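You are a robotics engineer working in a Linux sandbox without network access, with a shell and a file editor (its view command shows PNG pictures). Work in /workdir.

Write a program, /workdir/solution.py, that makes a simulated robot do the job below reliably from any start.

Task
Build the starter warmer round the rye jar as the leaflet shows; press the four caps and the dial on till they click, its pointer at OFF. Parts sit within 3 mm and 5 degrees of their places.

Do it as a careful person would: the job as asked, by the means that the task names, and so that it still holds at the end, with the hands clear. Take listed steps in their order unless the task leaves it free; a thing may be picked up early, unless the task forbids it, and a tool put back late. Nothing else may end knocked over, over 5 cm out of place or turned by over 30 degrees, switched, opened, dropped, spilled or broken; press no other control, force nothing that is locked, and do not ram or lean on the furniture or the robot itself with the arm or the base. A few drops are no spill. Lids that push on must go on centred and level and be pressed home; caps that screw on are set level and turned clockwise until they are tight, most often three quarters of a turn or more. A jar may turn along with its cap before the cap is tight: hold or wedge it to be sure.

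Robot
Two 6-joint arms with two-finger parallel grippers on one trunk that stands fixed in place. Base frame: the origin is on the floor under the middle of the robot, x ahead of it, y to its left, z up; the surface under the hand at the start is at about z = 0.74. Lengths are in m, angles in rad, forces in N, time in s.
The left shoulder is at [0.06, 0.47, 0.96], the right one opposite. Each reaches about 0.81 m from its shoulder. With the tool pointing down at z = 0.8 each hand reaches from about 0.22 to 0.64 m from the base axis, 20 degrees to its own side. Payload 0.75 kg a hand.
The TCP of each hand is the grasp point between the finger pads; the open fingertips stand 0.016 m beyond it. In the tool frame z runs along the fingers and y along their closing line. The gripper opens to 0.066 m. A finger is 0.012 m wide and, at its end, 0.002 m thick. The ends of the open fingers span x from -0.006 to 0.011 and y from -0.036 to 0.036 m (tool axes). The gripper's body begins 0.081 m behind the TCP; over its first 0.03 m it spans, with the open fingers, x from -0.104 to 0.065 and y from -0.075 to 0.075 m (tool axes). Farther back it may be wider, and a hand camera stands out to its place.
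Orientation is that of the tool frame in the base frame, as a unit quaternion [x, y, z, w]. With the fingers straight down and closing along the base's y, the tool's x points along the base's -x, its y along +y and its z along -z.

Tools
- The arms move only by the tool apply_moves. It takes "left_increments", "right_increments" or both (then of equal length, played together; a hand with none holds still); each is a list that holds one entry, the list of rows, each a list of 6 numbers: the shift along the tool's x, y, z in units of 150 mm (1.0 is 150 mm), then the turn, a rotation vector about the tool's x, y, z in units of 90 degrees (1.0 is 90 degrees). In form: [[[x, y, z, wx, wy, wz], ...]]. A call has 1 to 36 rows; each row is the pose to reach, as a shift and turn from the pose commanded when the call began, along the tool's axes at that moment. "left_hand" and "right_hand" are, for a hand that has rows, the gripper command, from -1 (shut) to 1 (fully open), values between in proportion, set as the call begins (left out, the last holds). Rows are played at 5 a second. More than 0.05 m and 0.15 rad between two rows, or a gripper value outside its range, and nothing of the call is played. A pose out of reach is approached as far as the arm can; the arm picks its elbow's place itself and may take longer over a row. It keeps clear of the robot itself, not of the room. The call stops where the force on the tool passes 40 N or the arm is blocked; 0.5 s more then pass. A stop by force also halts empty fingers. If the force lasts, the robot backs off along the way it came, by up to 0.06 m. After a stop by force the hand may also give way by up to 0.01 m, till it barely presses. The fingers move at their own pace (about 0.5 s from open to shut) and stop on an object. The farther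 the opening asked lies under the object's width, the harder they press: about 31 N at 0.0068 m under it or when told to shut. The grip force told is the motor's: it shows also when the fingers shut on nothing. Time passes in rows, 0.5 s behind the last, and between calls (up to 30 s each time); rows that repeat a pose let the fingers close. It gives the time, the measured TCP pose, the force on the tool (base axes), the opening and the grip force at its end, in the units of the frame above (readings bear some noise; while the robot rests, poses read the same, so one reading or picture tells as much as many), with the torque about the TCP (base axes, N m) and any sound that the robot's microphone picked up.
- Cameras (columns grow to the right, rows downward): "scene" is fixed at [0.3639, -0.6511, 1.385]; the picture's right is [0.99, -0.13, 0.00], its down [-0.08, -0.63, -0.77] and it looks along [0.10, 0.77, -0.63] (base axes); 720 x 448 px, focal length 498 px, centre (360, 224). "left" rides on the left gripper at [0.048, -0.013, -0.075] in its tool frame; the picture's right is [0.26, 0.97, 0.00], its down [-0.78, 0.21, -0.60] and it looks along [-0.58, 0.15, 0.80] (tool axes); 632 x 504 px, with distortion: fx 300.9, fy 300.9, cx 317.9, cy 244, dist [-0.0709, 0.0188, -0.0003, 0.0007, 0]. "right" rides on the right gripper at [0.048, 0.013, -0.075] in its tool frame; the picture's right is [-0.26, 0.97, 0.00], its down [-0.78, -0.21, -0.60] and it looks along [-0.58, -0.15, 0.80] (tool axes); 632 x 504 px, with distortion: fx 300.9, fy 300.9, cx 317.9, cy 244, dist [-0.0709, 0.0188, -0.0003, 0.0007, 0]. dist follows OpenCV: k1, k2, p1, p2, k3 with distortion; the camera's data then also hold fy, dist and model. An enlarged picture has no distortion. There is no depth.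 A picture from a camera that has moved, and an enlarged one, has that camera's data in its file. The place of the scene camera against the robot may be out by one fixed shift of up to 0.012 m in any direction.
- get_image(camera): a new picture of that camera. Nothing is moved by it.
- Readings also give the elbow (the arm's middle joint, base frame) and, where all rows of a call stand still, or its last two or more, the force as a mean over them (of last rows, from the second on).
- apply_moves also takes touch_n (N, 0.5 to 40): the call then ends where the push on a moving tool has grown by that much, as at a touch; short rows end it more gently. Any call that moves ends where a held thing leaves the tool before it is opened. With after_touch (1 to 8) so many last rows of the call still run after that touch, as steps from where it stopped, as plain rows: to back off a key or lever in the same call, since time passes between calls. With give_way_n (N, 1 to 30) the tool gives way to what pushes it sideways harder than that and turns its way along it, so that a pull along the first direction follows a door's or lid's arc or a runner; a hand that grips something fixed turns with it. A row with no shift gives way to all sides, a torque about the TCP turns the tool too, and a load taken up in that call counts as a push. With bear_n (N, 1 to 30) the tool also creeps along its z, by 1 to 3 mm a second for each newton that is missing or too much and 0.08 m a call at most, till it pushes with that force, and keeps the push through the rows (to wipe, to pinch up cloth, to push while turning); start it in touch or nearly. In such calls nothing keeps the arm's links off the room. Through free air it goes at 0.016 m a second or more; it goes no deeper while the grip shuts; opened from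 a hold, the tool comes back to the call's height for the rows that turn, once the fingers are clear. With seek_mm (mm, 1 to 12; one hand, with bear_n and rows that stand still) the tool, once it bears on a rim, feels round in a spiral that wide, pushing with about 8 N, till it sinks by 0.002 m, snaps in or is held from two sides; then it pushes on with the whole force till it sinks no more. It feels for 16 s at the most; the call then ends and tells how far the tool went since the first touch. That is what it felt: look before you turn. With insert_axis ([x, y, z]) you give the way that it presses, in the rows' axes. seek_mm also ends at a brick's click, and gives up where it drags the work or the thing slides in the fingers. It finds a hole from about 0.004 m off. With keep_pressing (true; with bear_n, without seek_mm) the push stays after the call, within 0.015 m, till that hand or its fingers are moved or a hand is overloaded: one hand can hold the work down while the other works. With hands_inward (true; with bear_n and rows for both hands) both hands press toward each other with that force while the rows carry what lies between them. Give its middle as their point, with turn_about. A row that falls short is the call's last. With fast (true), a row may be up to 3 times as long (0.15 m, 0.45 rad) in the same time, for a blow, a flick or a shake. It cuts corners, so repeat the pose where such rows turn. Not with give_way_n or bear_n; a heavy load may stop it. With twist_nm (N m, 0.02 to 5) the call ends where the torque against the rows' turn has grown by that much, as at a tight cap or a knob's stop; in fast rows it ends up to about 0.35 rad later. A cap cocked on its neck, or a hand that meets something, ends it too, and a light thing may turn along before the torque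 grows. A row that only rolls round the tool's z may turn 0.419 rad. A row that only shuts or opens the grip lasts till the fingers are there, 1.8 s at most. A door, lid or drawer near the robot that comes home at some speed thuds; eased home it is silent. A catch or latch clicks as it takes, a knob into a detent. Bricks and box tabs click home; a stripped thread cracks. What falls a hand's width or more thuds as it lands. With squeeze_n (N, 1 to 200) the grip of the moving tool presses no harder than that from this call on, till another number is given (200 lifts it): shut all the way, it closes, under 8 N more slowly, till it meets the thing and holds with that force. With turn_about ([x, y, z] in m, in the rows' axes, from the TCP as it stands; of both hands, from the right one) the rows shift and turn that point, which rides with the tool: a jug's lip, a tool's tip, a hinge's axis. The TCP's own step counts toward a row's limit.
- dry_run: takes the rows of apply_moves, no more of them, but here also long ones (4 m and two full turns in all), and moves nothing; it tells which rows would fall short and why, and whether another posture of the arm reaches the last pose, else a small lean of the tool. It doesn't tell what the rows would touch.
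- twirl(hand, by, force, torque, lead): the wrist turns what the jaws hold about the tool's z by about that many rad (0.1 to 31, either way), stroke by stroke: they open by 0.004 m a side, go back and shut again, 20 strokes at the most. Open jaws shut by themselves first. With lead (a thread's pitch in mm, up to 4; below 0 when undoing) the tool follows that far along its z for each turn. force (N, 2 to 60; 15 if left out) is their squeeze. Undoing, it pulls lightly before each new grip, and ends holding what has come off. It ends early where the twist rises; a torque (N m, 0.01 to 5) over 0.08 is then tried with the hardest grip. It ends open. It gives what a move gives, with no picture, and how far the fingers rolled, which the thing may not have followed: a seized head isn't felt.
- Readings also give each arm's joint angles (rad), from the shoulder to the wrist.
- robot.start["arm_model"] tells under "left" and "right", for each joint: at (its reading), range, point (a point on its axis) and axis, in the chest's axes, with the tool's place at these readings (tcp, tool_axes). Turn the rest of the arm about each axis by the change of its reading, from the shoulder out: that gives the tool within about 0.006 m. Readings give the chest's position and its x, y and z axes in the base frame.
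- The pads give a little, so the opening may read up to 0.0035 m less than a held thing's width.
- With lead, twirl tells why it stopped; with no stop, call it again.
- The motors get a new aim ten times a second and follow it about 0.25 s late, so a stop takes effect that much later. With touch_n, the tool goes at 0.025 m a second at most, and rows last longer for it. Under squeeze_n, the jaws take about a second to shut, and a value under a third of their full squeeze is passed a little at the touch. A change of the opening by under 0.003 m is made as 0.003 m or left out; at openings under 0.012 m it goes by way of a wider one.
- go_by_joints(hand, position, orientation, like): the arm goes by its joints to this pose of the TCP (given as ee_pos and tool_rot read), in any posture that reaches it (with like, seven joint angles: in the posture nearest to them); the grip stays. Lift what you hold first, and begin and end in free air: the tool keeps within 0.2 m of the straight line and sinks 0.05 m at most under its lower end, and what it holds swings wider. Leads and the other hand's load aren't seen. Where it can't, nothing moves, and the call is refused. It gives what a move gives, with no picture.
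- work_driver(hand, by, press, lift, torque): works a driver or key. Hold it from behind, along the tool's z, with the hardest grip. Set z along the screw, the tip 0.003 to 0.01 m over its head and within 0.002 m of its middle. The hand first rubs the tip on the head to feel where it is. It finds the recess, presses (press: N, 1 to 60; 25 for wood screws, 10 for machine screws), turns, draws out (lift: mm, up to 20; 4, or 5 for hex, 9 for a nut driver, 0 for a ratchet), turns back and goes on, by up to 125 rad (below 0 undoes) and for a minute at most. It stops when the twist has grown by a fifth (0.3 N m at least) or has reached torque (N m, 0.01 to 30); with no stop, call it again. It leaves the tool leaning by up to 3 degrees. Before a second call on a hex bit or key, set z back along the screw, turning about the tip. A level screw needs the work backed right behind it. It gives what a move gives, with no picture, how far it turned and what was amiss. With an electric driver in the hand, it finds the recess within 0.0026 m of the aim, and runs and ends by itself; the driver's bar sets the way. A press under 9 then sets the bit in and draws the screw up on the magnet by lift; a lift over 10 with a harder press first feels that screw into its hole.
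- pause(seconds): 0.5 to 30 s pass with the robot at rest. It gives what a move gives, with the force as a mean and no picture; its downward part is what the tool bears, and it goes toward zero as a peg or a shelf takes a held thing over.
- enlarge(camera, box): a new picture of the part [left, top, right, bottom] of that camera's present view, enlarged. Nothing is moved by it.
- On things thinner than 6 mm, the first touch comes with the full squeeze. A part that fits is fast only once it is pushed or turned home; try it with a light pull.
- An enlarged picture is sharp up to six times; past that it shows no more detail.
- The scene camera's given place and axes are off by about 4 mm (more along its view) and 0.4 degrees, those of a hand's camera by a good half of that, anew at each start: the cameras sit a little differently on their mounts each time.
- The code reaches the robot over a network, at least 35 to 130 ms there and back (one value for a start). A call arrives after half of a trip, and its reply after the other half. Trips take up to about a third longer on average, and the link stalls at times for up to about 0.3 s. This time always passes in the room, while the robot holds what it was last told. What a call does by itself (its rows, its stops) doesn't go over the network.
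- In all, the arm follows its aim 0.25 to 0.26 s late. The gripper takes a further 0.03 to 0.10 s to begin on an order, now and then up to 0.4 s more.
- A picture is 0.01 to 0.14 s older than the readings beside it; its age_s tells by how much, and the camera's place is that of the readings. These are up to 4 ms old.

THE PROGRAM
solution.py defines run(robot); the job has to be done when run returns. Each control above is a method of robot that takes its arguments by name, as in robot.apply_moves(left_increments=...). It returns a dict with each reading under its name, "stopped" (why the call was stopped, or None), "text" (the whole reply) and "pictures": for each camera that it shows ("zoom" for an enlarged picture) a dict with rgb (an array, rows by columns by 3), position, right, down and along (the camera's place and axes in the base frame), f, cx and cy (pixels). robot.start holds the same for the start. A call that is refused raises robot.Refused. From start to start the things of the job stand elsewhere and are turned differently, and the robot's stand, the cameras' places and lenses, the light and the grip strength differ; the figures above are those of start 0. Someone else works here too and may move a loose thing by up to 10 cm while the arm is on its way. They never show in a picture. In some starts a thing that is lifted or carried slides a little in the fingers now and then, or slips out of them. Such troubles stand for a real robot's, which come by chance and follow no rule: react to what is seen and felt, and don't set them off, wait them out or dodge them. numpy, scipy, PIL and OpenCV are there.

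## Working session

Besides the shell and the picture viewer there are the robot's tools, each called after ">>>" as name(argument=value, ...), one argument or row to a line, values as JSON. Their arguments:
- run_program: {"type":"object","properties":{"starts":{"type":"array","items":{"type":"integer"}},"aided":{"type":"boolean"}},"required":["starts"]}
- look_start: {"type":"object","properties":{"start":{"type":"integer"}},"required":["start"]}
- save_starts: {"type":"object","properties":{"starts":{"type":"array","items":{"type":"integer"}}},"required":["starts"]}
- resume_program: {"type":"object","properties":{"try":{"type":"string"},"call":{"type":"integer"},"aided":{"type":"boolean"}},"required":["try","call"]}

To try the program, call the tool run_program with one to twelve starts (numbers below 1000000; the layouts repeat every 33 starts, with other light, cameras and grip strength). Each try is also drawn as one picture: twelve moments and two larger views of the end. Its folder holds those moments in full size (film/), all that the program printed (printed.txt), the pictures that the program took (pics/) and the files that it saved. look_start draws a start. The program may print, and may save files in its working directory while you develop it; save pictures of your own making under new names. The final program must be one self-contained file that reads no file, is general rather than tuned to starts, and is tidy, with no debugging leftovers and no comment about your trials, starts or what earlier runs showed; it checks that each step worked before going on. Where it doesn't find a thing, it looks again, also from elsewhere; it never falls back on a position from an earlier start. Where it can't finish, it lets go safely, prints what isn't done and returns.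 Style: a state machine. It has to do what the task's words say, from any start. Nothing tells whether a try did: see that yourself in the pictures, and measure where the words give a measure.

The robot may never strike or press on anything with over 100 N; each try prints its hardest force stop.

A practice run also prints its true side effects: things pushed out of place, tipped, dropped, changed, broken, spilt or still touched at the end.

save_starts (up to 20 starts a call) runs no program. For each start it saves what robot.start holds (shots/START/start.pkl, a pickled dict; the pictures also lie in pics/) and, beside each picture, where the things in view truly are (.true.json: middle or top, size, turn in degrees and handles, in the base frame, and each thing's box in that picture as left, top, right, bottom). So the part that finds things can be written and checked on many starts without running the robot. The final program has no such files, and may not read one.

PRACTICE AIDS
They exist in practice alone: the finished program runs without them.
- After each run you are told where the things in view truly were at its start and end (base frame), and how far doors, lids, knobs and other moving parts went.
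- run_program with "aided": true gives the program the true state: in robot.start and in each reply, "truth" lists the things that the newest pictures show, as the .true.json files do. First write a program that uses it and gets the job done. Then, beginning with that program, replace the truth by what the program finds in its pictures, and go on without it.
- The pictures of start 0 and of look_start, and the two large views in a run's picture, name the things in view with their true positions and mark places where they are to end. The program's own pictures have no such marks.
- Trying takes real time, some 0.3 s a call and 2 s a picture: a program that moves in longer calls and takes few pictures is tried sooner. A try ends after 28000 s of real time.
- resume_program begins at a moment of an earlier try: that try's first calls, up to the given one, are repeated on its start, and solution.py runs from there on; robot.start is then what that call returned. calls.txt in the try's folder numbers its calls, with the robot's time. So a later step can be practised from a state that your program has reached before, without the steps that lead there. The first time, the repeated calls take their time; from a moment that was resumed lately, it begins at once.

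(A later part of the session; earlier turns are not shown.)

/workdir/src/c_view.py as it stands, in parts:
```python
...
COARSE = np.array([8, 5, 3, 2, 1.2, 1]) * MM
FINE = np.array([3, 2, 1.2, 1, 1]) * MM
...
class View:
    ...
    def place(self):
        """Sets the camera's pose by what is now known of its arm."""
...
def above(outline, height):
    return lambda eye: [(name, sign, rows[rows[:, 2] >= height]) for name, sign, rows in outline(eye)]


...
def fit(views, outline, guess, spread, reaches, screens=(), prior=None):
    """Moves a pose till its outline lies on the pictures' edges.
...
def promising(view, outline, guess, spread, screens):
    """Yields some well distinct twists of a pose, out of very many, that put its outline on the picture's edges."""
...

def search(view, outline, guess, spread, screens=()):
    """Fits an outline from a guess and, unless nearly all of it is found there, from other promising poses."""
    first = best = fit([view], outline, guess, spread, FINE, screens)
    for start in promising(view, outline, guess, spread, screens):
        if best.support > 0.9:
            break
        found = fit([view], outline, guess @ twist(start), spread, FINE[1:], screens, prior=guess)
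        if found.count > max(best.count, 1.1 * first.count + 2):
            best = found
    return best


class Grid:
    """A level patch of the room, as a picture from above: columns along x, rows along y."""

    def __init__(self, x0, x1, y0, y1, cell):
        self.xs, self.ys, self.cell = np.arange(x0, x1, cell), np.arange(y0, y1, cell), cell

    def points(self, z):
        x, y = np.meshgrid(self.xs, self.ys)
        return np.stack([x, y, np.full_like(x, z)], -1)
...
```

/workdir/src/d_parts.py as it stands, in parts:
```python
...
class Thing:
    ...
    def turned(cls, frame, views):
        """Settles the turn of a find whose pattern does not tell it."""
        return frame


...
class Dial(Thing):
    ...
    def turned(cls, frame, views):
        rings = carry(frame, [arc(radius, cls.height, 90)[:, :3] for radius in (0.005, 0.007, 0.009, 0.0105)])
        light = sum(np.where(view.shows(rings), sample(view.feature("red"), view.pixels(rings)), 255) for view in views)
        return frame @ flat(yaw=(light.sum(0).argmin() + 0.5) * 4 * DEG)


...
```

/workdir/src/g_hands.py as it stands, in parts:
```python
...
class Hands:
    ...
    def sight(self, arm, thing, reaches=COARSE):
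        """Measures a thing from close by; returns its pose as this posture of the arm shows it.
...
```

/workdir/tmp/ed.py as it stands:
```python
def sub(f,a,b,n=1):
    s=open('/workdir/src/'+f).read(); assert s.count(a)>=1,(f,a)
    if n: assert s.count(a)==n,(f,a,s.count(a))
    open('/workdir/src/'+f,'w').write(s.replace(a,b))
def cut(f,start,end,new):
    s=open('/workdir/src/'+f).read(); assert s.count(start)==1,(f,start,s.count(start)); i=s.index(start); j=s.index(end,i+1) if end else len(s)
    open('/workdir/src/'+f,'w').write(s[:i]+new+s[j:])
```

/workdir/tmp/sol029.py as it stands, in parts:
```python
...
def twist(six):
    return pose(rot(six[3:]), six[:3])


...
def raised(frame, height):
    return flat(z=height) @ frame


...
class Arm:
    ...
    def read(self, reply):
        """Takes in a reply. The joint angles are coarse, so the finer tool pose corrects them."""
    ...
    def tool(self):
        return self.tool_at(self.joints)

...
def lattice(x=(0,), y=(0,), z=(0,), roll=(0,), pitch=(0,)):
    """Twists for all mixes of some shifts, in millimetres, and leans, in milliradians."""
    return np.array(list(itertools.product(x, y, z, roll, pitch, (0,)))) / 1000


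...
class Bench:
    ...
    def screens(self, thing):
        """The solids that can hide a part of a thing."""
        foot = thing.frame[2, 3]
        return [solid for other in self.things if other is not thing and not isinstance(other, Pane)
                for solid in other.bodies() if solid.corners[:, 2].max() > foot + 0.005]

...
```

```bash
cd /workdir && cat src/d_parts.py
```

```text
# ---------------------------------------------------------------- the things on the table

BASE_TOP = 0.772
RACK_TOP = 0.766
RACK_FLOOR = 0.746
CORNERS = 0.05 * np.array([(1, 1), (-1, 1), (-1, -1), (1, -1)])
QUARTER = np.pi / 2


class Thing:
    """Something on the table. Its frame lies in the middle of its foot, unless its kind says otherwise."""
    period = 0.0  # the turn after which it looks the same; 0 for a round thing
    floor = TABLE  # the height of its frame where it waits
    levels = (0.0,)  # the heights in its frame at which its pattern is seen
    least = 0.75  # the likeness to its pattern that a find must have
    grips = ((0.0, 0.0, np.arange(0, 360, 15) * DEG),)  # where it may be held, and which ways the hand may face
    lowest = 0.0025  # how far down the fingertips go on it
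    spare = 0.016  # how much wider than its width the fingers open
    tilts = (-40, 45)  # how far, in degrees, the hand that holds it may tilt
    lift = 0.012  # how far it goes straight up from where it waits
    clicks = False  # whether it has to be pressed on till it clicks
    racked = False  # whether it waits upright in a rack
    crown = stance = leans = None  # there: the height above which it shows well, how far it may lean, and where it is sought
    flush = False  # whether its edges lie flush with the fingers that hold it
    play = (0.003, 0.0015, 0.003, 0.015, 0.03, 0.03)  # how far it may shift and turn between the fingers, in the tool's axes
    drifts = (0,)  # the sideways shifts between the fingers, in millimetres, at which it is sought

    def __init__(self, frame):
        self.frame = self.home = frame
        self.riders = []  # the things that stand in it or on it

    def move(self, frame):
        """Notes a new pose, for its riders too."""
        for rider in self.riders:
            rider.frame = frame @ inverse(self.frame) @ rider.frame
        self.frame = frame

    def bodies(self):
        return [solid.at(self.frame) for solid in self.solids]

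    @classmethod
    def opening(cls):
        return min(cls.width + cls.spare, WIDEST)

    @classmethod
    @lru_cache(maxsize=None)
    def skin(cls):
        return np.vstack([solid.skin() for solid in cls.solids])

    @classmethod
    def pinch(cls, hold):
        """The middle of where the finger pads meet it, in the tool frame."""
        return PAD[carry(hold, PAD)[:, 2] < cls.height].mean(0)

    @classmethod
    @lru_cache(maxsize=None)
    def holds(cls, degrees):
        """The poses, in its own frame, at which a hand with this tilt can hold it with the gripper's body clear."""
        tilt, body, holds = degrees * DEG, hand_balls(WIDEST)[hand_balls(WIDEST)[:, 3] > 0], []
        for x, y, facings in cls.grips:
            for facing in facings:
                hold = pointing_down((0, 0, 0), facing, tilt)
                hold[2, 3] = cls.lowest - carry(hold, PAD)[:, 2].min()
                hold[:2, 3] = (x, y) - carry(hold, cls.pinch(hold))[:2]
                if all((solid.gap(carry(hold, body[:, :3])) > body[:, 3]).all() for solid in cls.solids):
                    holds.append(hold)
        return holds

    @classmethod
    def yaws(cls):
        return np.arange(0, cls.period, 5 * DEG) if cls.period else np.zeros(1)

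    @classmethod
    def mosaic(cls, views, grid):
        """How much of the thing's colour the views show at each cell, and which cells they show."""
        total, count = 0, 0
        for view in views:
            mask = view.mask(cls.colour)
            images, shown = zip(*[grid.seen(view, mask, cls.floor + level) for level in cls.levels])
            total, count = total + np.min(images, 0) * np.all(shown, 0), count + np.all(shown, 0)
        return total / np.maximum(count, 1), count > 0

    @classmethod
    def pattern(cls, x, y):
        """How it looks from above, and the area that this pattern covers."""
        return 1.0 * (np.hypot(x, y) < cls.radius), 1.0 * (np.hypot(x, y) < cls.radius + 0.01)

    @classmethod
    def turned(cls, frame, views):
        """Settles the turn of a find whose pattern does not tell it."""
        return frame


class Leaflet(Thing):
    """Its frame lies in the middle of its front edge."""
    name, colour, radius, period = "leaflet", "wood", 0.21, 2 * np.pi
    least = 0.5
    solids = [Solid([(x, y, z) for x, z in ((0, 0), (0.15, 0.28), (0.3, 0)) for y in (-0.215, 0.215)])]

    @classmethod
    def yaws(cls):
        return np.arange(-30, 31, 2) * DEG

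    @classmethod
    def pattern(cls, x, y):
        return 1.0 - (x > 0) * (abs(y) < 0.203), 1.0 * (abs(x - 0.01) < 0.03) * (abs(y) < 0.23)

    @staticmethod
    def outline(eye):
        return [("blue", 1, segment((0, 0.19, 0), (0, -0.19, 0), 60))]


class Base(Thing):
    """Its frame lies in the middle of the ring, on the top face, with the dial's panel toward -y."""
    name, radius, period, floor = "base", 0.145, 2 * np.pi, BASE_TOP
    solids = [block(-0.068, 0.068, -0.125, 0.068, TABLE - BASE_TOP, 0)]
    least = 0.4
    # It is held by the outer wall of a socket.
    grips = ([(0.063 * np.sign(x), y, (QUARTER, -QUARTER)) for x, y in CORNERS]
             + [(x, 0.063, (0, np.pi)) for x in (-0.05, 0.05)])
    width, spare, lowest, height, tilts = 0.01, 0.011, -0.006, 0.0, (-20, 35)

    @classmethod
    def mosaic(cls, views, grid):
        return brightest(views, grid, "blue", cls.floor)

    @classmethod
    def pattern(cls, x, y):
        socket = (abs(abs(x) - 0.05) < 0.0095) & (abs(abs(y) - 0.05) < 0.0095)
        panel = (abs(x) < 0.062) & (abs(y + 0.093) < 0.027)
        beyond = np.maximum(abs(x) - 0.068, abs(y + 0.0285) - 0.0965)
        return (beyond < 0) * (1 - 0.9 * socket - 0.25 * panel), 1.0 * (beyond < 0.015)

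    @staticmethod
    def outline(eye):
        return [("blue", 1, rectangle(-0.068, 0.068, -0.125, 0.068, 0, 0.01, 0.005)),
                ("blue", -1, rectangle(-0.0618, 0.0618, -0.12, -0.0663, 0, 0.003, 0.006)),
                ("blue", -1, np.vstack([square(0.0095, 0, 0.002, 0.004, x, y) for x, y in CORNERS]))]


class Rack(Thing):
    """A wooden block with a row of slots along its y."""
    period, least = np.pi, 0.35

    @classmethod
    def mosaic(cls, views, grid):
        return brightest(views, grid, "red", RACK_TOP, most=1.35 * WOOD[0])

    @classmethod
    def pattern(cls, x, y):
        slot = (abs(x) < cls.slot[0]) & (abs(y[..., None] - cls.slots).min(-1) < cls.slot[1] + 0.001)
        beyond = np.maximum(abs(x) - cls.half[0], abs(y) - cls.half[1])
        return (beyond < 0) * (1 - 1.2 * slot), 1.0 * (beyond < 0.008)

    @classmethod
    def outline(cls, eye):
        (x, y), (wide, long), z = cls.half, cls.slot, RACK_TOP - TABLE
        return [("red", 1, rectangle(-x, x, -y, y, z, 0.004, 0.005)),
                ("red", -1, np.vstack([rectangle(-wide, wide, at - long, at + long, z, 0.001, wide / 6) for at in cls.slots]))]


class PaneRack(Rack):
    name, radius, easy_reach = "pane rack", 0.106, 0.578
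    half, slot, slots = (0.0545, 0.0895), (0.047, 0.003), 0.045 * (np.arange(4) - 1.5)
    solids = [slab(0.055, 0.09, 0, RACK_TOP - TABLE)]


class PostRack(Rack):
    name, radius, easy_reach = "post rack", 0.103, 0.6
    half, slot, slots = (0.0247, 0.0997), (0.0101, 0.0101), 0.05 * (np.arange(4) - 1.5)
    solids = [slab(0.025, 0.1, 0, RACK_TOP - TABLE)]


class Dial(Thing):
    """Its pointer lies along x."""
    name, colour, radius, height = "dial", "orange", 0.013, 0.017
    levels = (0.004, 0.016)
    least, width, lowest, clicks = 0.6, 0.026, 0.004, True
    solids = [drum(radius, 0, height)]
    shape = Shape(lathe((radius, 0), (radius, 0.0152), (radius - MM, 0.0162)))
    pointer = Shape(block(0.002, 0.0125, -0.00095, 0.00095, 0.0162, height).corners)

    @classmethod
    def outline(cls, eye):
        pointer = cls.pointer.silhouette(eye, 0.0007)
        return [("teal", -1, cls.shape.silhouette(eye)), ("red", -1, pointer[abs(pointer[:, 3]) > 0.5])]

    @classmethod
    def turned(cls, frame, views):
        rings = carry(frame, [arc(radius, cls.height, 90)[:, :3] for radius in (0.005, 0.007, 0.009, 0.0105)])
        light = sum(np.where(view.shows(rings), sample(view.feature("red"), view.pixels(rings)), 255) for view in views)
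        return frame @ flat(yaw=(light.sum(0).argmin() + 0.5) * 4 * DEG)


class Plate(Thing):
    name, colour, radius, height = "heat plate", "steel", 0.029, 0.012
    levels = (height,)
    least, width, lowest = 0.8, 0.058, 0.004
    solids = [drum(radius, 0, height)]

    @classmethod
    def outline(cls, eye):
        return [("blue", 1, arc(0.02755, cls.height, 72))]


class Jar(Thing):
    name, colour, radius, height = "jar", "gold", 0.027, 0.076
    levels = (0.065, 0.074)
    least, width, lowest, tilts = 0.6, 0.054, 0.054, (-20, 60)
    solids = [drum(radius, 0, height)]
    shape = Shape(lathe((0.0265, 0.063), (0.0265, 0.074), (0.0255, 0.075)))

    @classmethod
    def outline(cls, eye):
        return [("gold", 1, cls.shape.silhouette(eye, 0.004))]


class Post(Thing):
    name, colour, radius, period, floor = "post", "teal", 0.009, QUARTER, RACK_FLOOR
    shoulder, height, racked = 0.118, 0.134, True
    levels = (0.03, 0.05, 0.07, 0.09, 0.11)
    solids = [slab(0.008, 0.008, 0, shoulder), drum(0.003, shoulder, height)]
    grips = ((0.0, 0.0, np.arange(4) * QUARTER),)
    least, width, spare, lowest, tilts, lift = 0.4, 0.016, 0.012, 0.075, (-25, 10), 0.028
    flush = True
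    crown, stance, leans = 0.117, (0.0003, 0.0003, 0.001, 0.03, 0.03, 0.03), lattice(roll=(0, -30, 30), pitch=(0, -30, 30))
    shape = Shape(solids[0].corners)

    @classmethod
    def yaws(cls):
        return np.zeros(1)

    @classmethod
    def outline(cls, eye):
        """The outer edges of the prongs' tops, and the rim of those faces that show their colour."""
        sides, tops = cls.shape.silhouette(eye, 0.003, graze=0.02), square(0.0079, cls.shoulder, 0.0007, 0.0007)
        tops = tops[(abs(tops[:, :2]).min(1) > 0.0044) & ~cls.solids[1].hides(eye, tops[:, :3], 0.0005)]
        return [("teal", 1, np.vstack([tops, sides[sides[:, 2] < cls.shoulder - MM]]))]


class Pane(Thing):
    """Its face lies along x and z."""
    name, radius, period, floor, height, racked = "pane", 0.0455, np.pi, RACK_FLOOR, 0.096, True
    solids = [slab(0.0455, 0.0015, 0, height)]
    grips = ((0.0, 0.0, (0, np.pi)),)
    width, spare, lowest, tilts, lift = 0.003, 0.011, 0.062, (-25, 15), 0.028
    crown, stance, leans = 0.085, (0.001, 0.0005, 0.001, 0.05, 0.004, 0.02), lattice(roll=np.arange(-75, 76, 25))
    play, drifts = (0.004, 0.0005, 0.004, 0.01, 0.05, 0.01), range(-6, 7, 3)

    @classmethod
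    def outline(cls, eye):
        """The strip of its top edge with the nearer bevel, and the faint rim of its face."""
        end, top, face, bevel = cls.radius, cls.height, 0.0015, 0.0023
        bend = end - bevel
        lines = [((x, -face, z), (x, face, z), 5) for x, z in ((-bend, top), (bend, top), (end, top - bevel))]
        for y in (-face, face):
            lines += [((-bend, y, top), (0.015, y, top), 12), ((0.015, y, top), (bend, y, top), 12),
                      ((bend, y, top), (end, y, top - bevel), 3)]
        y = face if abs(eye[0]) < end else -face
        lines += [((end, y, top - 0.005), (end, y, 0.06), 14), ((end, y, 0.06), (end, y, 0.003), 12),
                  ((bend, face, 0), (-bend, face, 0), 14)]
        mirror = np.r_[np.copysign(1, eye[:2]), 1]
        return [("glass", 0, np.vstack([segment(a * mirror, b * mirror, count) for a, b, count in lines]))]


class Frame(Thing):
    name, colour, radius, height, period = "top frame", "white", 0.087, 0.008, QUARTER
    levels = (height,)
    solids = [block(0.038, 0.061, -0.061, 0.061, 0, 0.008).at(flat(yaw=k * QUARTER)) for k in range(4)]
    grips = [(0.0495 * np.cos(a), 0.0495 * np.sin(a), (a + QUARTER, a - QUARTER)) for a in np.arange(4) * QUARTER]
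    width, lowest, tilts = 0.023, 0.0015, (-20, 35)

    @classmethod
    def pattern(cls, x, y):
        out = np.maximum(abs(x), abs(y))
        return 1.0 * (out > 0.038) * (out < 0.061), 1.0 * (out < 0.07)

    @classmethod
    def outline(cls, eye):
        return [("blue", 1, square(0.0606, cls.height, 0.008, 0.004)),
                ("blue", -1, np.vstack([square(0.0384, cls.height, 0.003, 0.004)]
                                       + [arc(0.0038, cls.height, 10, x, y) for x, y in CORNERS]))]


class Cap(Thing):
    name, colour, radius, height = "cap", "black", 0.009, 0.013
    levels = (0.002, 0.011)
    width, lowest, clicks = 0.018, 0.0035, True
    solids = [drum(radius, 0, height)]
    shape = Shape(lathe((radius, 0), (radius, height - 1.2 * MM), (radius - 1.2 * MM, height)))

    @classmethod
    def outline(cls, eye):
        return [("red", -1, cls.shape.silhouette(eye))]


class Lid(Thing):
    name, colour, radius, height, period = "lid", "teal", 0.057, 0.03, QUARTER
    levels = (0.009,)
    width, lowest = 0.02, 0.014
    solids = [slab(0.043, 0.043, 0, 0.01), drum(0.01, 0.01, height)]
    shape = Shape(np.vstack([lathe((0.0118, 0.0058), (0.0118, 0.008), (0.011, 0.009), facets=32) + (x, y, 0)
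                             for x, y in 0.62 * CORNERS]))

    @classmethod
    def pattern(cls, x, y):
        beyond = np.hypot(np.maximum(abs(x) - 0.031, 0), np.maximum(abs(y) - 0.031, 0)) - 0.012
        return 1.0 * (beyond < 0), 1.0 * (beyond < 0.012)

    @classmethod
    def outline(cls, eye):
        return [("teal", 1, cls.shape.silhouette(eye, 0.003))]


def brightest(views, grid, feature, z, most=np.inf):
    """The brightest that any of the views shows at each cell, and which cells they show."""
    images, shown = zip(*[grid.seen(view, cv2.GaussianBlur(view.feature(feature), (0, 0), view.focal / 400), z)
                          for view in views])
    return np.minimum(np.max(np.multiply(images, shown), 0), most), np.any(shown, 0)


def candidates(kind, views, area, count, others=()):
    """The places in an area (x from, to, y from, to) that look most like a kind of thing, off the other solids."""
    grid = Grid(*area, np.clip(kind.radius / 40, 0.0015, 0.004))
    image, shown = kind.mosaic(views, grid)
    yaws = kind.yaws()
    scores = np.array([likeness(image, shown, *kind.pattern(*grid.stencil(kind.radius + 0.025, yaw))) for yaw in yaws])
    best = scores.max(0)
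    for solid in others:
        best[grid.covered(solid)] = 0
    return [(score, flat(grid.xs[column], grid.ys[row], kind.floor, yaws[scores[:, row, column].argmax()]))
            for score, row, column in grid.peaks(best, count, kind.radius * 1.5) if score > kind.least]
```

```bash
cd /workdir && cat src/g_hands.py src/h_job.py
```

```text
# ---------------------------------------------------------------- handling

# Where a part is aimed, in millimetres off its seat, at each try to get it in.
TRIES = ((0, 0), (0, 0), (2, 0), (-1, 1.7), (-1, -1.7))
# The shifts at which a thing is sought round its expected place.
NEARBY, CLOSE_BY = lattice((0, -4, 4, -8, 8), (0, -4, 4, -8, 8)), lattice((0, -4, 4), (0, -4, 4))
STANDING = (0.005, 0.005, 0.0015, 0.004, 0.004, 0.05)  # how far from its expected pose a thing on the table may show


class Hands:
    """Picks parts up and puts them down, each time guided by the hand's own camera."""

    def __init__(self, bench):
        self.bench, self.robot = bench, bench.robot

    # ---- looking from close by

    def sight(self, arm, thing, reaches=COARSE):
        """Measures a thing from close by; returns its pose as this posture of the arm shows it.

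        Of a part in a rack, the rack tells where its foot is and its own top how it leans.
        """
        bench, rack = self.bench, self.bench.carrier(thing)
        view = bench.picture(arm, np.vstack([solid.corners for solid in thing.bodies()]), 0.015)
        if not isinstance(rack, Rack):
            return self.accept(thing, search(view, thing.outline, thing.frame, STANDING, reaches, NEARBY, bench.screens(thing)))
        slot = inverse(rack.frame) @ thing.frame
        stand = self.accept(rack, search(view, rack.outline, rack.frame, STANDING, COARSE[1:], NEARBY, bench.screens(rack)))
        return self.accept(thing, search(view, above(thing.outline, thing.crown), stand @ slot, thing.stance, FINE, thing.leans,
                                         bench.screens(thing)))

    def accept(self, thing, found):
        self.robot.note("sight", thing.name, untwist(inverse(thing.frame) @ found.frame) * 1e3, round(found.support, 2), found.count)
        if found.support < 0.4 or found.count < 12:
            raise Lost(thing, "is not where it was")
        thing.move(level(found.frame, thing.frame[2, 3]))
        return found.frame

    def sight_load(self, arm, view):
        """Measures how the part lies in the fingers, in which it may have slid down."""
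        part, fingers = arm.load, view.fingers
        if not arm.has_hold():
            raise Setback(f"the {part.name} is no longer between the fingers")
        view.fingers = [] if part.flush else fingers
        slides = lattice(x=part.drifts, z=range(-3, 13, 3))
        slides[:, :3] = slides[:, :1] * (1, 0, 0) - slides[:, 2:3] * view.tool[2, :3]
        found = search(view, joined((part.outline, inverse(arm.hold), ())), view.tool, part.play, FINE, slides)
        view.fingers = fingers
        self.robot.note("hold", untwist(inverse(view.tool) @ found.frame) * 1e3, round(found.support, 2), found.count)
        if found.support > 0.35:
            arm.hold = arm.hold @ inverse(found.frame) @ view.tool
        part.frame = view.tool @ inverse(arm.hold)

    def sight_assembly(self, view, without):
        """Measures the base by the marks on it that matter most and show well; returns its pose as this picture shows it."""
        bench, base = self.bench, self.bench.base
        inward = inverse(base.frame)
        for kinds in ((Frame,), (Base, Post), (Base, Post, Frame, Jar)):
            marks = [part for part in [base] + base.riders if isinstance(part, kinds) and part is not without]
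            outline = joined(*[(mark.outline, inward @ mark.frame, [solid.at(inward) for solid in bench.screens(mark)]) for mark in marks])
            found = search(view, outline, base.frame, [0.003, 0.003, 0.0015, 0.003, 0.003, 0.008], COARSE[1:], CLOSE_BY)
            if found.count >= 25 and found.support >= 0.35:
                self.robot.note("base", untwist(inward @ found.frame) * 1e3, round(found.support, 2), found.count, len(kinds))
                base.move(level(found.frame, BASE_TOP))
                return found.frame
        self.robot.note("base unseen", round(found.support, 2), found.count)
        if found.sought > 70:
            raise Lost(base, "is not where it was")
        return base.frame

    # ---- taking

    def grasp(self, arm, part, hold):
        """Shuts the fingers on a part, looking at it on the way down and once more before they close."""
        self.bench.travel(arm, arm.solve(part.frame @ standing_off(type(part), hold)), part.opening())
        seen = self.sight(arm, part)
        arm.shift(seen @ standing_off(type(part), hold) @ flat(z=0.006))
        arm.shift(level(seen) @ hold @ flat(z=-0.014), stride=0.01)
        if arm.glide(level(seen) @ hold, np.zeros(3), gate=0.007) > 0.003:
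            raise Lost(part, "is in the way of the fingers")
        astray = untwist(inverse(level(self.sight(arm, part, FINE)) @ hold) @ arm.tool)
        if np.hypot(*astray[:2]) > 0.004:
            raise Setback(f"the fingers are not round the middle of the {part.name}")
        arm.grip(0)
        self.robot.note("grip", astray * 1e3, arm.opening * 1e3)
        if abs(arm.opening - part.width + 0.001) > 0.004 or arm.opening < 0.0007:
            raise Lost(part, "is not between the fingers")
        arm.load, arm.hold = part, hold @ twist(astray * [1, 0, 1, 0, 1, 0])

    def lift(self, arm, height):
        """Takes the held part straight up, and out of what it stood in."""
        arm.shift(raised(arm.tool, height), stride=0.008)
        self.bench.lifted(arm.load)

    def let_go(self, arm):
        part = arm.load
        arm.grip(part.opening())
        arm.load = None
        arm.shift(arm.tool @ inverse(arm.hold) @ standing_off(type(part), arm.hold), stride=0.01)

    def withdraw(self, arm):
        """Draws an empty hand back from among the things."""
        if clearance(arm.bulk(arm.joints, hand_balls(WIDEST)), self.bench.obstacles()) < 0.015:
            arm.grip(min(arm.opening + 0.008, WIDEST))
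            path = [arm.drawn_in(arm.tool @ flat(z=-back)) for back in np.arange(1, 7) * 0.01]
            arm.pursue([joints for joints in path if joints is not None] or [arm.joints])

    # ---- putting

    def lower(self, arm, target, rise, past=0.002):
        """Eases the held part down to a pose, the last of the way inside something; returns how far it falls short."""
        return arm.glide(raised(target, -past) @ arm.hold, inverse(arm.hold)[:3, 3], gate=rise + past + 0.001) - past

    def set_down(self, arm, target):
        """Stands the held part on the table or in its rack, and lets go."""
        part, rise = arm.load, (RACK_TOP - RACK_FLOOR) * arm.load.racked
        self.bench.travel(arm, arm.solve(raised(target, rise + HOVER) @ arm.hold))
        self.sight_load(arm, self.bench.picture(arm))
        for offset in TRIES:
            arm.shift(raised(target, rise + 0.009) @ arm.hold, stride=0.006)
            if self.lower(arm, target @ flat(*np.multiply(offset, MM)), rise) < 0.005:
                part.frame = level(arm.tool @ inverse(arm.hold), part.floor)
                return self.let_go(arm)
        raise Setback(f"the {part.name} does not go down")

    def enter(self, arm, seat, target):
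        """Lowers the held part into a seat that guides it, feeling for the way where it lands on a rim; tells whether it is in."""
        short = self.lower(arm, target, seat.rise)
        for _ in range(2):
            if short > seat.slack and not arm.clicked and not isinstance(arm.load, Pane):
                arm.seek()
                short = (arm.tool @ inverse(arm.hold))[2, 3] - target[2, 3]
                self.robot.note("seek", untwist(inverse(target) @ arm.tool @ inverse(arm.hold)) * 1e3)
                if short > seat.rise - 0.002:
                    break
        self.robot.note("down", short * 1e3, arm.force)
        return short < seat.slack or arm.clicked

    def land(self, arm, target):
        """Lowers the held part on a seat that does not guide it; tells whether it stands well there."""
        return self.lower(arm, target, 0.0, past=0.0) < 0.003 and apart(arm.tool @ inverse(arm.hold), target) < 0.0013

    def insert(self, arm, seat, place):
        """Carries the held part over its seat and puts it in, looking at both before each try."""
        part, bench = arm.load, self.bench
        bench.travel(arm, arm.solve(raised(bench.base.frame @ place, seat.rise + HOVER) @ arm.hold))
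        for offset in (None,) + TRIES:
            view = bench.picture(arm)
            self.sight_load(arm, view)
            target = self.sight_assembly(view, part) @ place
            if offset:
                if self.enter(arm, seat, target @ flat(*np.multiply(offset, MM))) if seat.rise else self.land(arm, target):
                    part.frame = bench.base.frame @ place
                    return
                depth = target[2, 3] + seat.rise - (arm.tool @ inverse(arm.hold))[2, 3]
                arm.shift(raised(arm.tool, 0.004 + max(depth, 0)), stride=0.008)
            arm.shift(raised(target, seat.rise + 0.009) @ arm.hold, stride=0.005)
        raise Setback(f"the {part.name} does not go into its place")

    def press(self, arm):
        """Presses the held part down as hard as the grip allows, unless it has clicked already, and eases off."""
        if not arm.clicked:
            arm.bear(10, 15)
        arm.grip(None)

    def push(self, arm, part):
        """Presses a part that has just been let go harder, with the shut fingertips on its top."""
        start, heights = arm.tool, carry(arm.tool, PAD)[:, 2]
        tip = PAD[heights < heights.min() + 0.0005].mean(0)
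        goal = flat(*carry(self.sight(arm, part), part.height * UP) - carry(start, tip)) @ start
        arm.grip(0)
        arm.shift(raised(goal, 0.009), stride=0.006)
        arm.glide(raised(goal, -0.003), tip, gate=0.007)
        arm.bear(10, 15, 20, 25, 30)
        arm.shift(start, stride=0.006, touching=True)
        arm.grip(part.opening())

    def misfit(self, arm, seat):
        """Measures a part that has been let go; returns its shift and turn from its seat."""
        part, bench = seat.part, self.bench
        place = inverse(bench.base.frame) @ part.frame
        base = self.sight_assembly(bench.picture(arm), part)
        view = bench.picture(arm, np.vstack([solid.corners for solid in part.bodies()]), 0.015)
        spread = [0.004, 0.004, 0.003] + [0.03 if part.radius > 0.05 else 0.004] * 2 + [0.2]
        nudges = np.vstack([CLOSE_BY, lattice(z=(4, 8, 12))])
        found = search(view, part.outline, part.turned(base @ place, [view]), spread, FINE, nudges, bench.screens(part))
        error = untwist(level(inverse(base @ seat.place) @ found.frame))
        error[3], error[5] = lean_of(found.frame), wrap(error[5], seat.period) if seat.period else 0
        self.robot.note("check", error * 1e3, round(found.support, 2), found.count)
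        if found.support < 0.35:
            raise Lost(part, "is not in its place")
        part.frame = bench.base.frame @ level(inverse(base) @ found.frame)
        return error

    # ---- dragging

    def drag(self, drag):
        """Slides the base, or a rack, over the table leg by leg; the hand turns as the base is seen to turn."""
        arm, thing, bench = drag.arm, drag.thing, self.bench
        self.grasp(arm, drag.handle, drag.hold)
        inward = inverse(thing.frame) @ drag.handle.frame @ drag.hold
        pivot, astray = flat(*carry(inward, drag.handle.pinch(drag.hold))), 0.0
        for step in drag.path:
            arm.shift(step @ pivot @ flat(yaw=astray) @ inverse(pivot) @ inward, stride=0.006, touching=True)
            thing.move(level(arm.tool @ inverse(inward), thing.floor))
            if thing is bench.base:
                view = bench.picture(arm)
                guesses = [thing.frame @ pivot @ flat(yaw=yaw) @ inverse(pivot) for yaw in (0, -0.08, 0.08)]
                found = max((fit([view], Base.outline, guess, [0.005, 0.005, 0.002, 0.01, 0.01, 0.1], COARSE) for guess in guesses),
                            key=lambda found: found.count)
                if found.support > 0.5:
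                    thing.move(level(found.frame, BASE_TOP))
                    astray = wrap(yaw_of(thing.frame) - yaw_of(step))
                    astray -= np.clip(2 * astray, -0.06, 0.06)
                self.robot.note("drag", untwist(inverse(step) @ thing.frame) * 1e3, round(found.support, 2), arm.force, arm.opening * 1e3)
            if not arm.has_hold() or abs(astray) > 0.2:
                raise Lost(thing, "does not follow the hand")
        self.let_go(arm)


# ---------------------------------------------------------------- the job

MOST_SETBACKS = 14
MOST_DRAGS = 9
MOST_ASIDES = 20
EASY = 4.0  # the cost up to which a direct way is taken without a thought of handing the part on


class Job:
    """The state machine. Each state does one thing and returns the next state."""

    def __init__(self, robot):
        self.robot, self.bench = robot, Bench(robot)
        self.hands, self.steps = Hands(self.bench), leaflet_steps()
        self.seat = self.plan = None  # the seat being filled, and the way being taken
        self.origin = None  # where the part in the hand came from: its pose and what it stood in
        self.drags, self.asides = 0, 0  # how many drags there were, and how many parts were put aside
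        self.stuck = []  # the parts not to be put aside any more
        self.trouble, self.setbacks = None, 0

    def run(self, state):
        while state:
            self.robot.state(self, state)
            try:
                state = state()
            except (Setback, self.robot.Refused) as trouble:
                print(f"Setback: {trouble}.")
                self.trouble, self.setbacks = trouble, self.setbacks + 1
                state = self.recover if self.setbacks <= MOST_SETBACKS else self.finish

    def seats(self):
        return [seat for step in self.steps for seat in step]

    # ---- getting ready

    def calibrate(self):
        self.bench.search_base()
        self.bench.calibrate(len(BASE_POSTURES))
        return self.survey

    def survey(self):
        """Finds all things; while some are missing, it looks from further places."""
        bench, views = self.bench, []
        for shift in ((0, 0), (0.06, 0.07), (-0.05, -0.08)):
            for arm in bench.arms:
                new = bench.overview(arm, np.add(SURVEY_SPOTS[arm.name], shift))
                bench.learn_wood(arm, new)
                views += new
            missing = bench.take_stock(views)
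            if not missing:
                return self.arrange
        raise Setback("not found: " + ", ".join(missing))

    def arrange(self):
        """Step 1: stands the racks and the base where the hands can work, with what is in the way put aside."""
        bench, self.seat = self.bench, None
        for thing in bench.all(PostRack) + bench.all(PaneRack) + [bench.base]:
            self.plan = self.drags < MOST_DRAGS and plan_drag(bench, thing, self.stuck)
            if self.plan and not self.plan.in_the_way:
                return self.drag
            if self.plan:
                part, path = self.plan.in_the_way[0], self.plan.path
                swept = [solid.at(step) for step in path for solid in thing.solids]
                self.plan = plan_aside(bench, part, swept, path[-1] if thing is bench.base else bench.base.frame)
                self.stuck += [] if self.plan else [part]
                return self.pick if self.plan else self.arrange
        return self.clear

    def drag(self):
        self.drags += 1
        self.hands.drag(self.plan)
        return self.arrange

    def clear(self):
        """Moves away what the walls would shut in, and measures the base anew if it has moved."""
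        bench = self.bench
        if apart(bench.base.frame, bench.stands[-1]) > 0.01:
            bench.calibrate(4)
        for part in bench.all((Frame, Cap, Lid)):
            if part not in self.stuck and apart(part.frame, bench.base.frame) < 0.2 and shut_in(bench, part):
                self.plan = plan_aside(bench, part, [], bench.base.frame)
                self.stuck.append(part)
                if self.plan:
                    return self.pick
        return self.choose

    # ---- one part after the other

    def choose(self):
        """Takes up the leaflet's next step: its farthest seat first, with the part that is easiest to bring."""
        bench = self.bench
        step = next((step for step in self.steps if not all(seat.done for seat in step)), None)
        if step is None:
            return self.finish
        seats = sorted((seat for seat in step if not seat.done),
                       key=lambda seat: (not seat.part, -reaches(bench, (bench.base.frame @ seat.place)[:, 3])[0]))
        for seat in seats:
            parts = [seat.part] if seat.part else [part for part in bench.all(seat.kind) if part not in bench.base.riders]
            self.seat, self.plan = seat, best_plan(bench, parts, seat.targets(bench.base.frame), seat)
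            if not (seat.kind.racked or seat.part or self.plan and self.plan.cost < EASY):
                relay = plan_relay(bench, parts, seat, self.plan.cost - 2 if self.plan else np.inf)
                if relay:
                    self.seat, self.plan = None, relay
            if self.plan:
                return self.reseat if seat.part else self.pick
        self.seat, self.plan = None, plan_access(bench, parts)
        if self.plan:
            return self.pick
        raise Lost(parts[0], "cannot be brought to its place")

    def pick(self):
        arm, part = self.plan.arm, self.plan.part
        self.asides += not self.seat
        if self.asides > MOST_ASIDES:
            return self.finish
        self.hands.grasp(arm, part, self.plan.hold)
        self.origin = part.frame, self.bench.carrier(part)
        self.hands.lift(arm, part.lift)
        return self.insert if self.seat else self.put_aside

    def put_aside(self):
        self.hands.set_down(self.plan.arm, self.plan.target)
        return self.choose if self.bench.base.riders else self.arrange

    def insert(self):
        arm, seat, base = self.plan.arm, self.seat, self.bench.base
        turn = yaw_of(inverse(base.frame @ seat.place) @ self.plan.target)
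        arm.clicked = False
        self.hands.insert(arm, seat, seat.place @ flat(yaw=turn - (wrap(turn, seat.period) if seat.period else 0)))
        seat.part = arm.load
        base.riders.append(seat.part)
        return self.press if seat.kind.clicks else self.release

    def press(self):
        self.hands.press(self.plan.arm)
        return self.release

    def release(self):
        self.hands.let_go(self.plan.arm)
        self.seat.clicked = self.seat.kind.clicks and self.plan.arm.clicked
        return self.check

    def check(self):
        """Looks at how a part sits; of a cap that has clicked and not come off again, that tells enough."""
        seat, base = self.seat, self.bench.base
        if seat.period or not seat.clicked:
            x, y, z, lean, _, turn = self.hands.misfit(self.plan.arm, seat)
            if abs(turn) > 3 * DEG or not seat.clicked and (np.hypot(x, y) > 0.0022 or z > seat.slack or lean > 3.5 * DEG):
                raise Setback(f"the {seat.kind.name} does not sit right")
            if seat.kind.clicks and not seat.clicked:
                return self.push
        seat.done = True
        seat.part.frame = base.frame @ seat.place @ flat(yaw=yaw_of(inverse(base.frame @ seat.place) @ seat.part.frame))
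        return self.choose

    def push(self):
        arm, seat = self.plan.arm, self.seat
        self.hands.push(arm, seat.part)
        seat.clicked = arm.clicked
        if not seat.clicked:
            raise Setback(f"the {seat.kind.name} has not clicked")
        return self.check

    def reseat(self):
        """Takes hold of a part that does not sit right: to turn and press it, or to lift it and put it in anew."""
        arm, seat, part = self.plan.arm, self.seat, self.seat.part
        self.hands.grasp(arm, part, self.plan.hold)
        arm.clicked = seat.clicked
        if not part.clicks or not seat.clicked and apart(part.frame, self.bench.base.frame @ seat.place) > 0.0025:
            seat.part = None
            self.hands.lift(arm, seat.rise + 0.008)
            return self.insert
        if seat.period:
            turn = yaw_of(inverse(part.frame) @ self.bench.base.frame @ seat.place)
            arm.shift(arm.tool @ inverse(arm.hold) @ flat(yaw=turn) @ arm.hold)
        return self.press

    # ---- when something has gone wrong, and at the end

    def free_hands(self):
        """Puts back what a hand holds and draws both hands clear; returns a part that has slipped out, if any."""
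        bench, fallen = self.bench, None
        for arm in bench.arms:
            part = arm.load
            if part and not arm.has_hold():
                arm.load = None
                if not isinstance(self.plan, Drag):
                    fallen, part.frame = part, level(arm.tool @ inverse(arm.hold), part.floor)
                    bench.lifted(part)
            elif part and (part is bench.base or bench.carrier(part)):
                self.hands.let_go(arm)
            elif part:
                self.hands.set_down(arm, self.origin[0])
                if self.origin[1]:
                    self.origin[1].riders.append(part)
            self.hands.withdraw(arm)
        return fallen

    def recover(self):
        """Frees the hands and looks for what is lost; what slipped out over its rack or its seat is sought there first."""
        bench, seat = self.bench, self.seat
        fallen = self.free_hands()
        if not bench.clutter:
            return self.calibrate
        if fallen and seat and apart(fallen.frame, bench.base.frame @ seat.place) < 0.01:
            seat.part, fallen.frame = fallen, level(fallen.frame, (bench.base.frame @ seat.place)[2, 3])
            bench.base.riders.append(fallen)
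            self.plan.arm.grip(fallen.opening())
            return self.check
        lost = fallen or getattr(self.trouble, "thing", None)
        if fallen and fallen.racked and apart(fallen.frame, self.origin[0]) < 0.01:
            fallen.frame = self.origin[0]
            self.origin[1].riders.append(fallen)
        elif lost:
            for seat in self.seats():
                if seat.part is lost:
                    seat.part, seat.done = None, False
                    bench.lifted(lost)
            bench.relocate(bench.carrier(lost) or lost)
        return self.choose if bench.base.riders else self.arrange

    def finish(self):
        """Leaves the hands empty and clear, and tells what is not done."""
        for action in [self.free_hands] + [lambda arm=arm: self.bench.park(arm) for arm in self.bench.arms]:
            try:
                action()
            except (Setback, self.robot.Refused) as trouble:
                print(f"While clearing the hands: {trouble}.")
        left = [seat.kind.name for seat in self.seats() if not seat.done]
        print("Not done: " + ", ".join(left) + "." if left else "The warmer is built.")


def run(robot):
    job = Job(robot)
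    job.run(job.calibrate)
```

```bash
cd /workdir && cat > tmp/e1.py <<'EOF'
exec(open('/workdir/tmp/ed.py').read())
cut('c_view.py','def search(','class Grid:','''def search(view, outline, guess, spread, screens=(), lift=0.0):
    """Fits an outline from a guess and, unless nearly all of it is found there, from other promising poses.

    These lie round the guess and, with a lift, round a pose that much higher too.
    """
    first = best = fit([view], outline, guess, spread, FINE, screens)
    for centre in [guess] + [raised(guess, lift)] * bool(lift):
        for start in promising(view, outline, centre, spread, screens):
            if best.support > 0.9:
                return best
            found = fit([view], outline, centre @ twist(start), spread, FINE[1:], screens, prior=guess)
            if found.count > max(best.count, 1.1 * first.count + 2):
                best = found
    return best


''')
sub('d_parts.py','''    crown = stance = leans = None  # there: the height above which it shows well, how far it may lean, and where it is sought
''','''    crown, stance = -1.0, None  # the height above which it shows well among others, and how far it may lean in its rack
''')
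sub('d_parts.py','''    drifts = (0,)  # the sideways shifts between the fingers, in millimetres, at which it is sought
''','')
sub('d_parts.py','''    crown, stance, leans = 0.117, (0.0003, 0.0003, 0.001, 0.03, 0.03, 0.03), lattice(roll=(0, -30, 30), pitch=(0, -30, 30))
''','''    crown, stance = 0.117, (0.0003, 0.0003, 0.001, 0.03, 0.03, 0.03)
''')
sub('d_parts.py','''    crown, stance, leans = 0.085, (0.001, 0.0005, 0.001, 0.05, 0.004, 0.02), lattice(roll=np.arange(-75, 76, 25))
    play, drifts = (0.004, 0.0005, 0.004, 0.01, 0.05, 0.01), range(-6, 7, 3)
''','''    crown, stance = 0.085, (0.001, 0.0005, 0.001, 0.05, 0.004, 0.02)
    play = (0.004, 0.0005, 0.004, 0.01, 0.05, 0.01)
''')
sub('g_hands.py','''# The shifts at which a thing is sought round its expected place.
NEARBY, CLOSE_BY = lattice((0, -4, 4, -8, 8), (0, -4, 4, -8, 8)), lattice((0, -4, 4), (0, -4, 4))
''','')
sub('g_hands.py','def sight(self, arm, thing, reaches=COARSE):','def sight(self, arm, thing):')
sub('g_hands.py','STANDING, reaches, NEARBY, bench.screens(thing)))','STANDING, bench.screens(thing)))')
sub('g_hands.py','STANDING, COARSE[1:], NEARBY, bench.screens(rack)))','STANDING, bench.screens(rack)))')
sub('g_hands.py','''stand @ slot, thing.stance, FINE, thing.leans,
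                                         bench.screens(thing)))''','''stand @ slot, thing.stance, bench.screens(thing)))''')
sub('g_hands.py','''        slides = lattice(x=part.drifts, z=range(-3, 13, 3))
        slides[:, :3] = slides[:, :1] * (1, 0, 0) - slides[:, 2:3] * view.tool[2, :3]
''','')
sub('g_hands.py','view.tool, part.play, FINE, slides)','view.tool, part.play, lift=-0.008)')
sub('g_hands.py','0.003, 0.003, 0.008], COARSE[1:], CLOSE_BY)','0.003, 0.003, 0.008])')
sub('g_hands.py','self.sight(arm, part, FINE)','self.sight(arm, part)')
sub('g_hands.py','''        nudges = np.vstack([CLOSE_BY, lattice(z=(4, 8, 12))])
        found = search(view, part.outline, part.turned(base @ place, [view]), spread, FINE, nudges, bench.screens(part))
''','''        outline = above(part.outline, part.crown)
        found = search(view, outline, part.turned(base @ place, [view]), spread, bench.screens(part), lift=0.008)
''')
EOF
python3 tmp/e1.py; cat tmp/ed.py; grep -n "lattice\|search(" src/*.py; cat exp/t_cmp.py
```

```text
def sub(f,a,b,n=1):
    s=open('/workdir/src/'+f).read(); assert s.count(a)>=1,(f,a)
    if n: assert s.count(a)==n,(f,a,s.count(a))
    open('/workdir/src/'+f,'w').write(s.replace(a,b))
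def cut(f,start,end,new):
    s=open('/workdir/src/'+f).read(); assert s.count(start)==1,(f,start,s.count(start)); i=s.index(start); j=s.index(end,i+1) if end else len(s)
    open('/workdir/src/'+f,'w').write(s[:i]+new+s[j:])
src/c_view.py:239:def search(view, outline, guess, spread, screens=(), lift=0.0):
src/g_hands.py:26:            return self.accept(thing, search(view, thing.outline, thing.frame, STANDING, bench.screens(thing)))
src/g_hands.py:28:        stand = self.accept(rack, search(view, rack.outline, rack.frame, STANDING, bench.screens(rack)))
src/g_hands.py:29:        return self.accept(thing, search(view, above(thing.outline, thing.crown), stand @ slot, thing.stance, bench.screens(thing)))
src/g_hands.py:44:        found = search(view, joined((part.outline, inverse(arm.hold), ())), view.tool, part.play, lift=-0.008)
src/g_hands.py:58:            found = search(view, outline, base.frame, [0.003, 0.003, 0.0015, 0.003, 0.003, 0.008])
src/g_hands.py:183:        found = search(view, outline, part.turned(base @ place, [view]), spread, bench.screens(part), lift=0.008)
"""replays a run with its own code and compares the present search with the one used there"""
exec(open('/workdir/lab.py').read())
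import types,inspect,io,contextlib
run=sys.argv[2]
old=types.ModuleType('old');sys.modules['old']=old;exec(compile(open(sys.argv[1]).read(),'old','exec'),old.__dict__)
old.print=lambda *a,**k:None
r=Replay(run);r.note=lambda *a:None;r.state=lambda *a:None
osearch=old.search;T=[0,0];data=[]
def both(view,outline,guess,spread,reaches,nudges,screens=()):
    t0=time.time();a=osearch(view,outline,guess,spread,reaches,nudges,screens);t1=time.time()
    f=inspect.stack()[1];L=f.frame.f_locals;who=f.function+':'+(L.get('thing') or L.get('part') or L.get('without')).name+('/rack' if L.get('rack') is not None and outline==L['rack'].outline else '')
    rows=list(outline(carry(inverse(guess),view.eye)))
    b=search(view,outline,guess,spread,screens);T[0]+=t1-t0;T[1]+=time.time()-t1
    P=np.vstack([x[2][:,:3] for x in rows]);d=np.linalg.norm(carry(a.frame,P)-carry(b.frame,P),axis=1).mean()*1e3
    if d>1.2 and not who.endswith(('jar','plate','cap')) or abs(a.count-b.count)>.15*a.count+2: print(run[4:],r.i,who,'%.1f'%d,(untwist(inverse(guess)@a.frame)*1e3).round(1),a.count,'->',(untwist(inverse(guess)@b.frame)*1e3).round(1),b.count,'/',b.sought,flush=True)
    data.append(1)
    return a
old.search=both
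job=old.Job(r)
try: job.run(job.calibrate)
except EOFError as e: print(e)
print(run,r.i,len(r.log),len(data),np.round(T))
```

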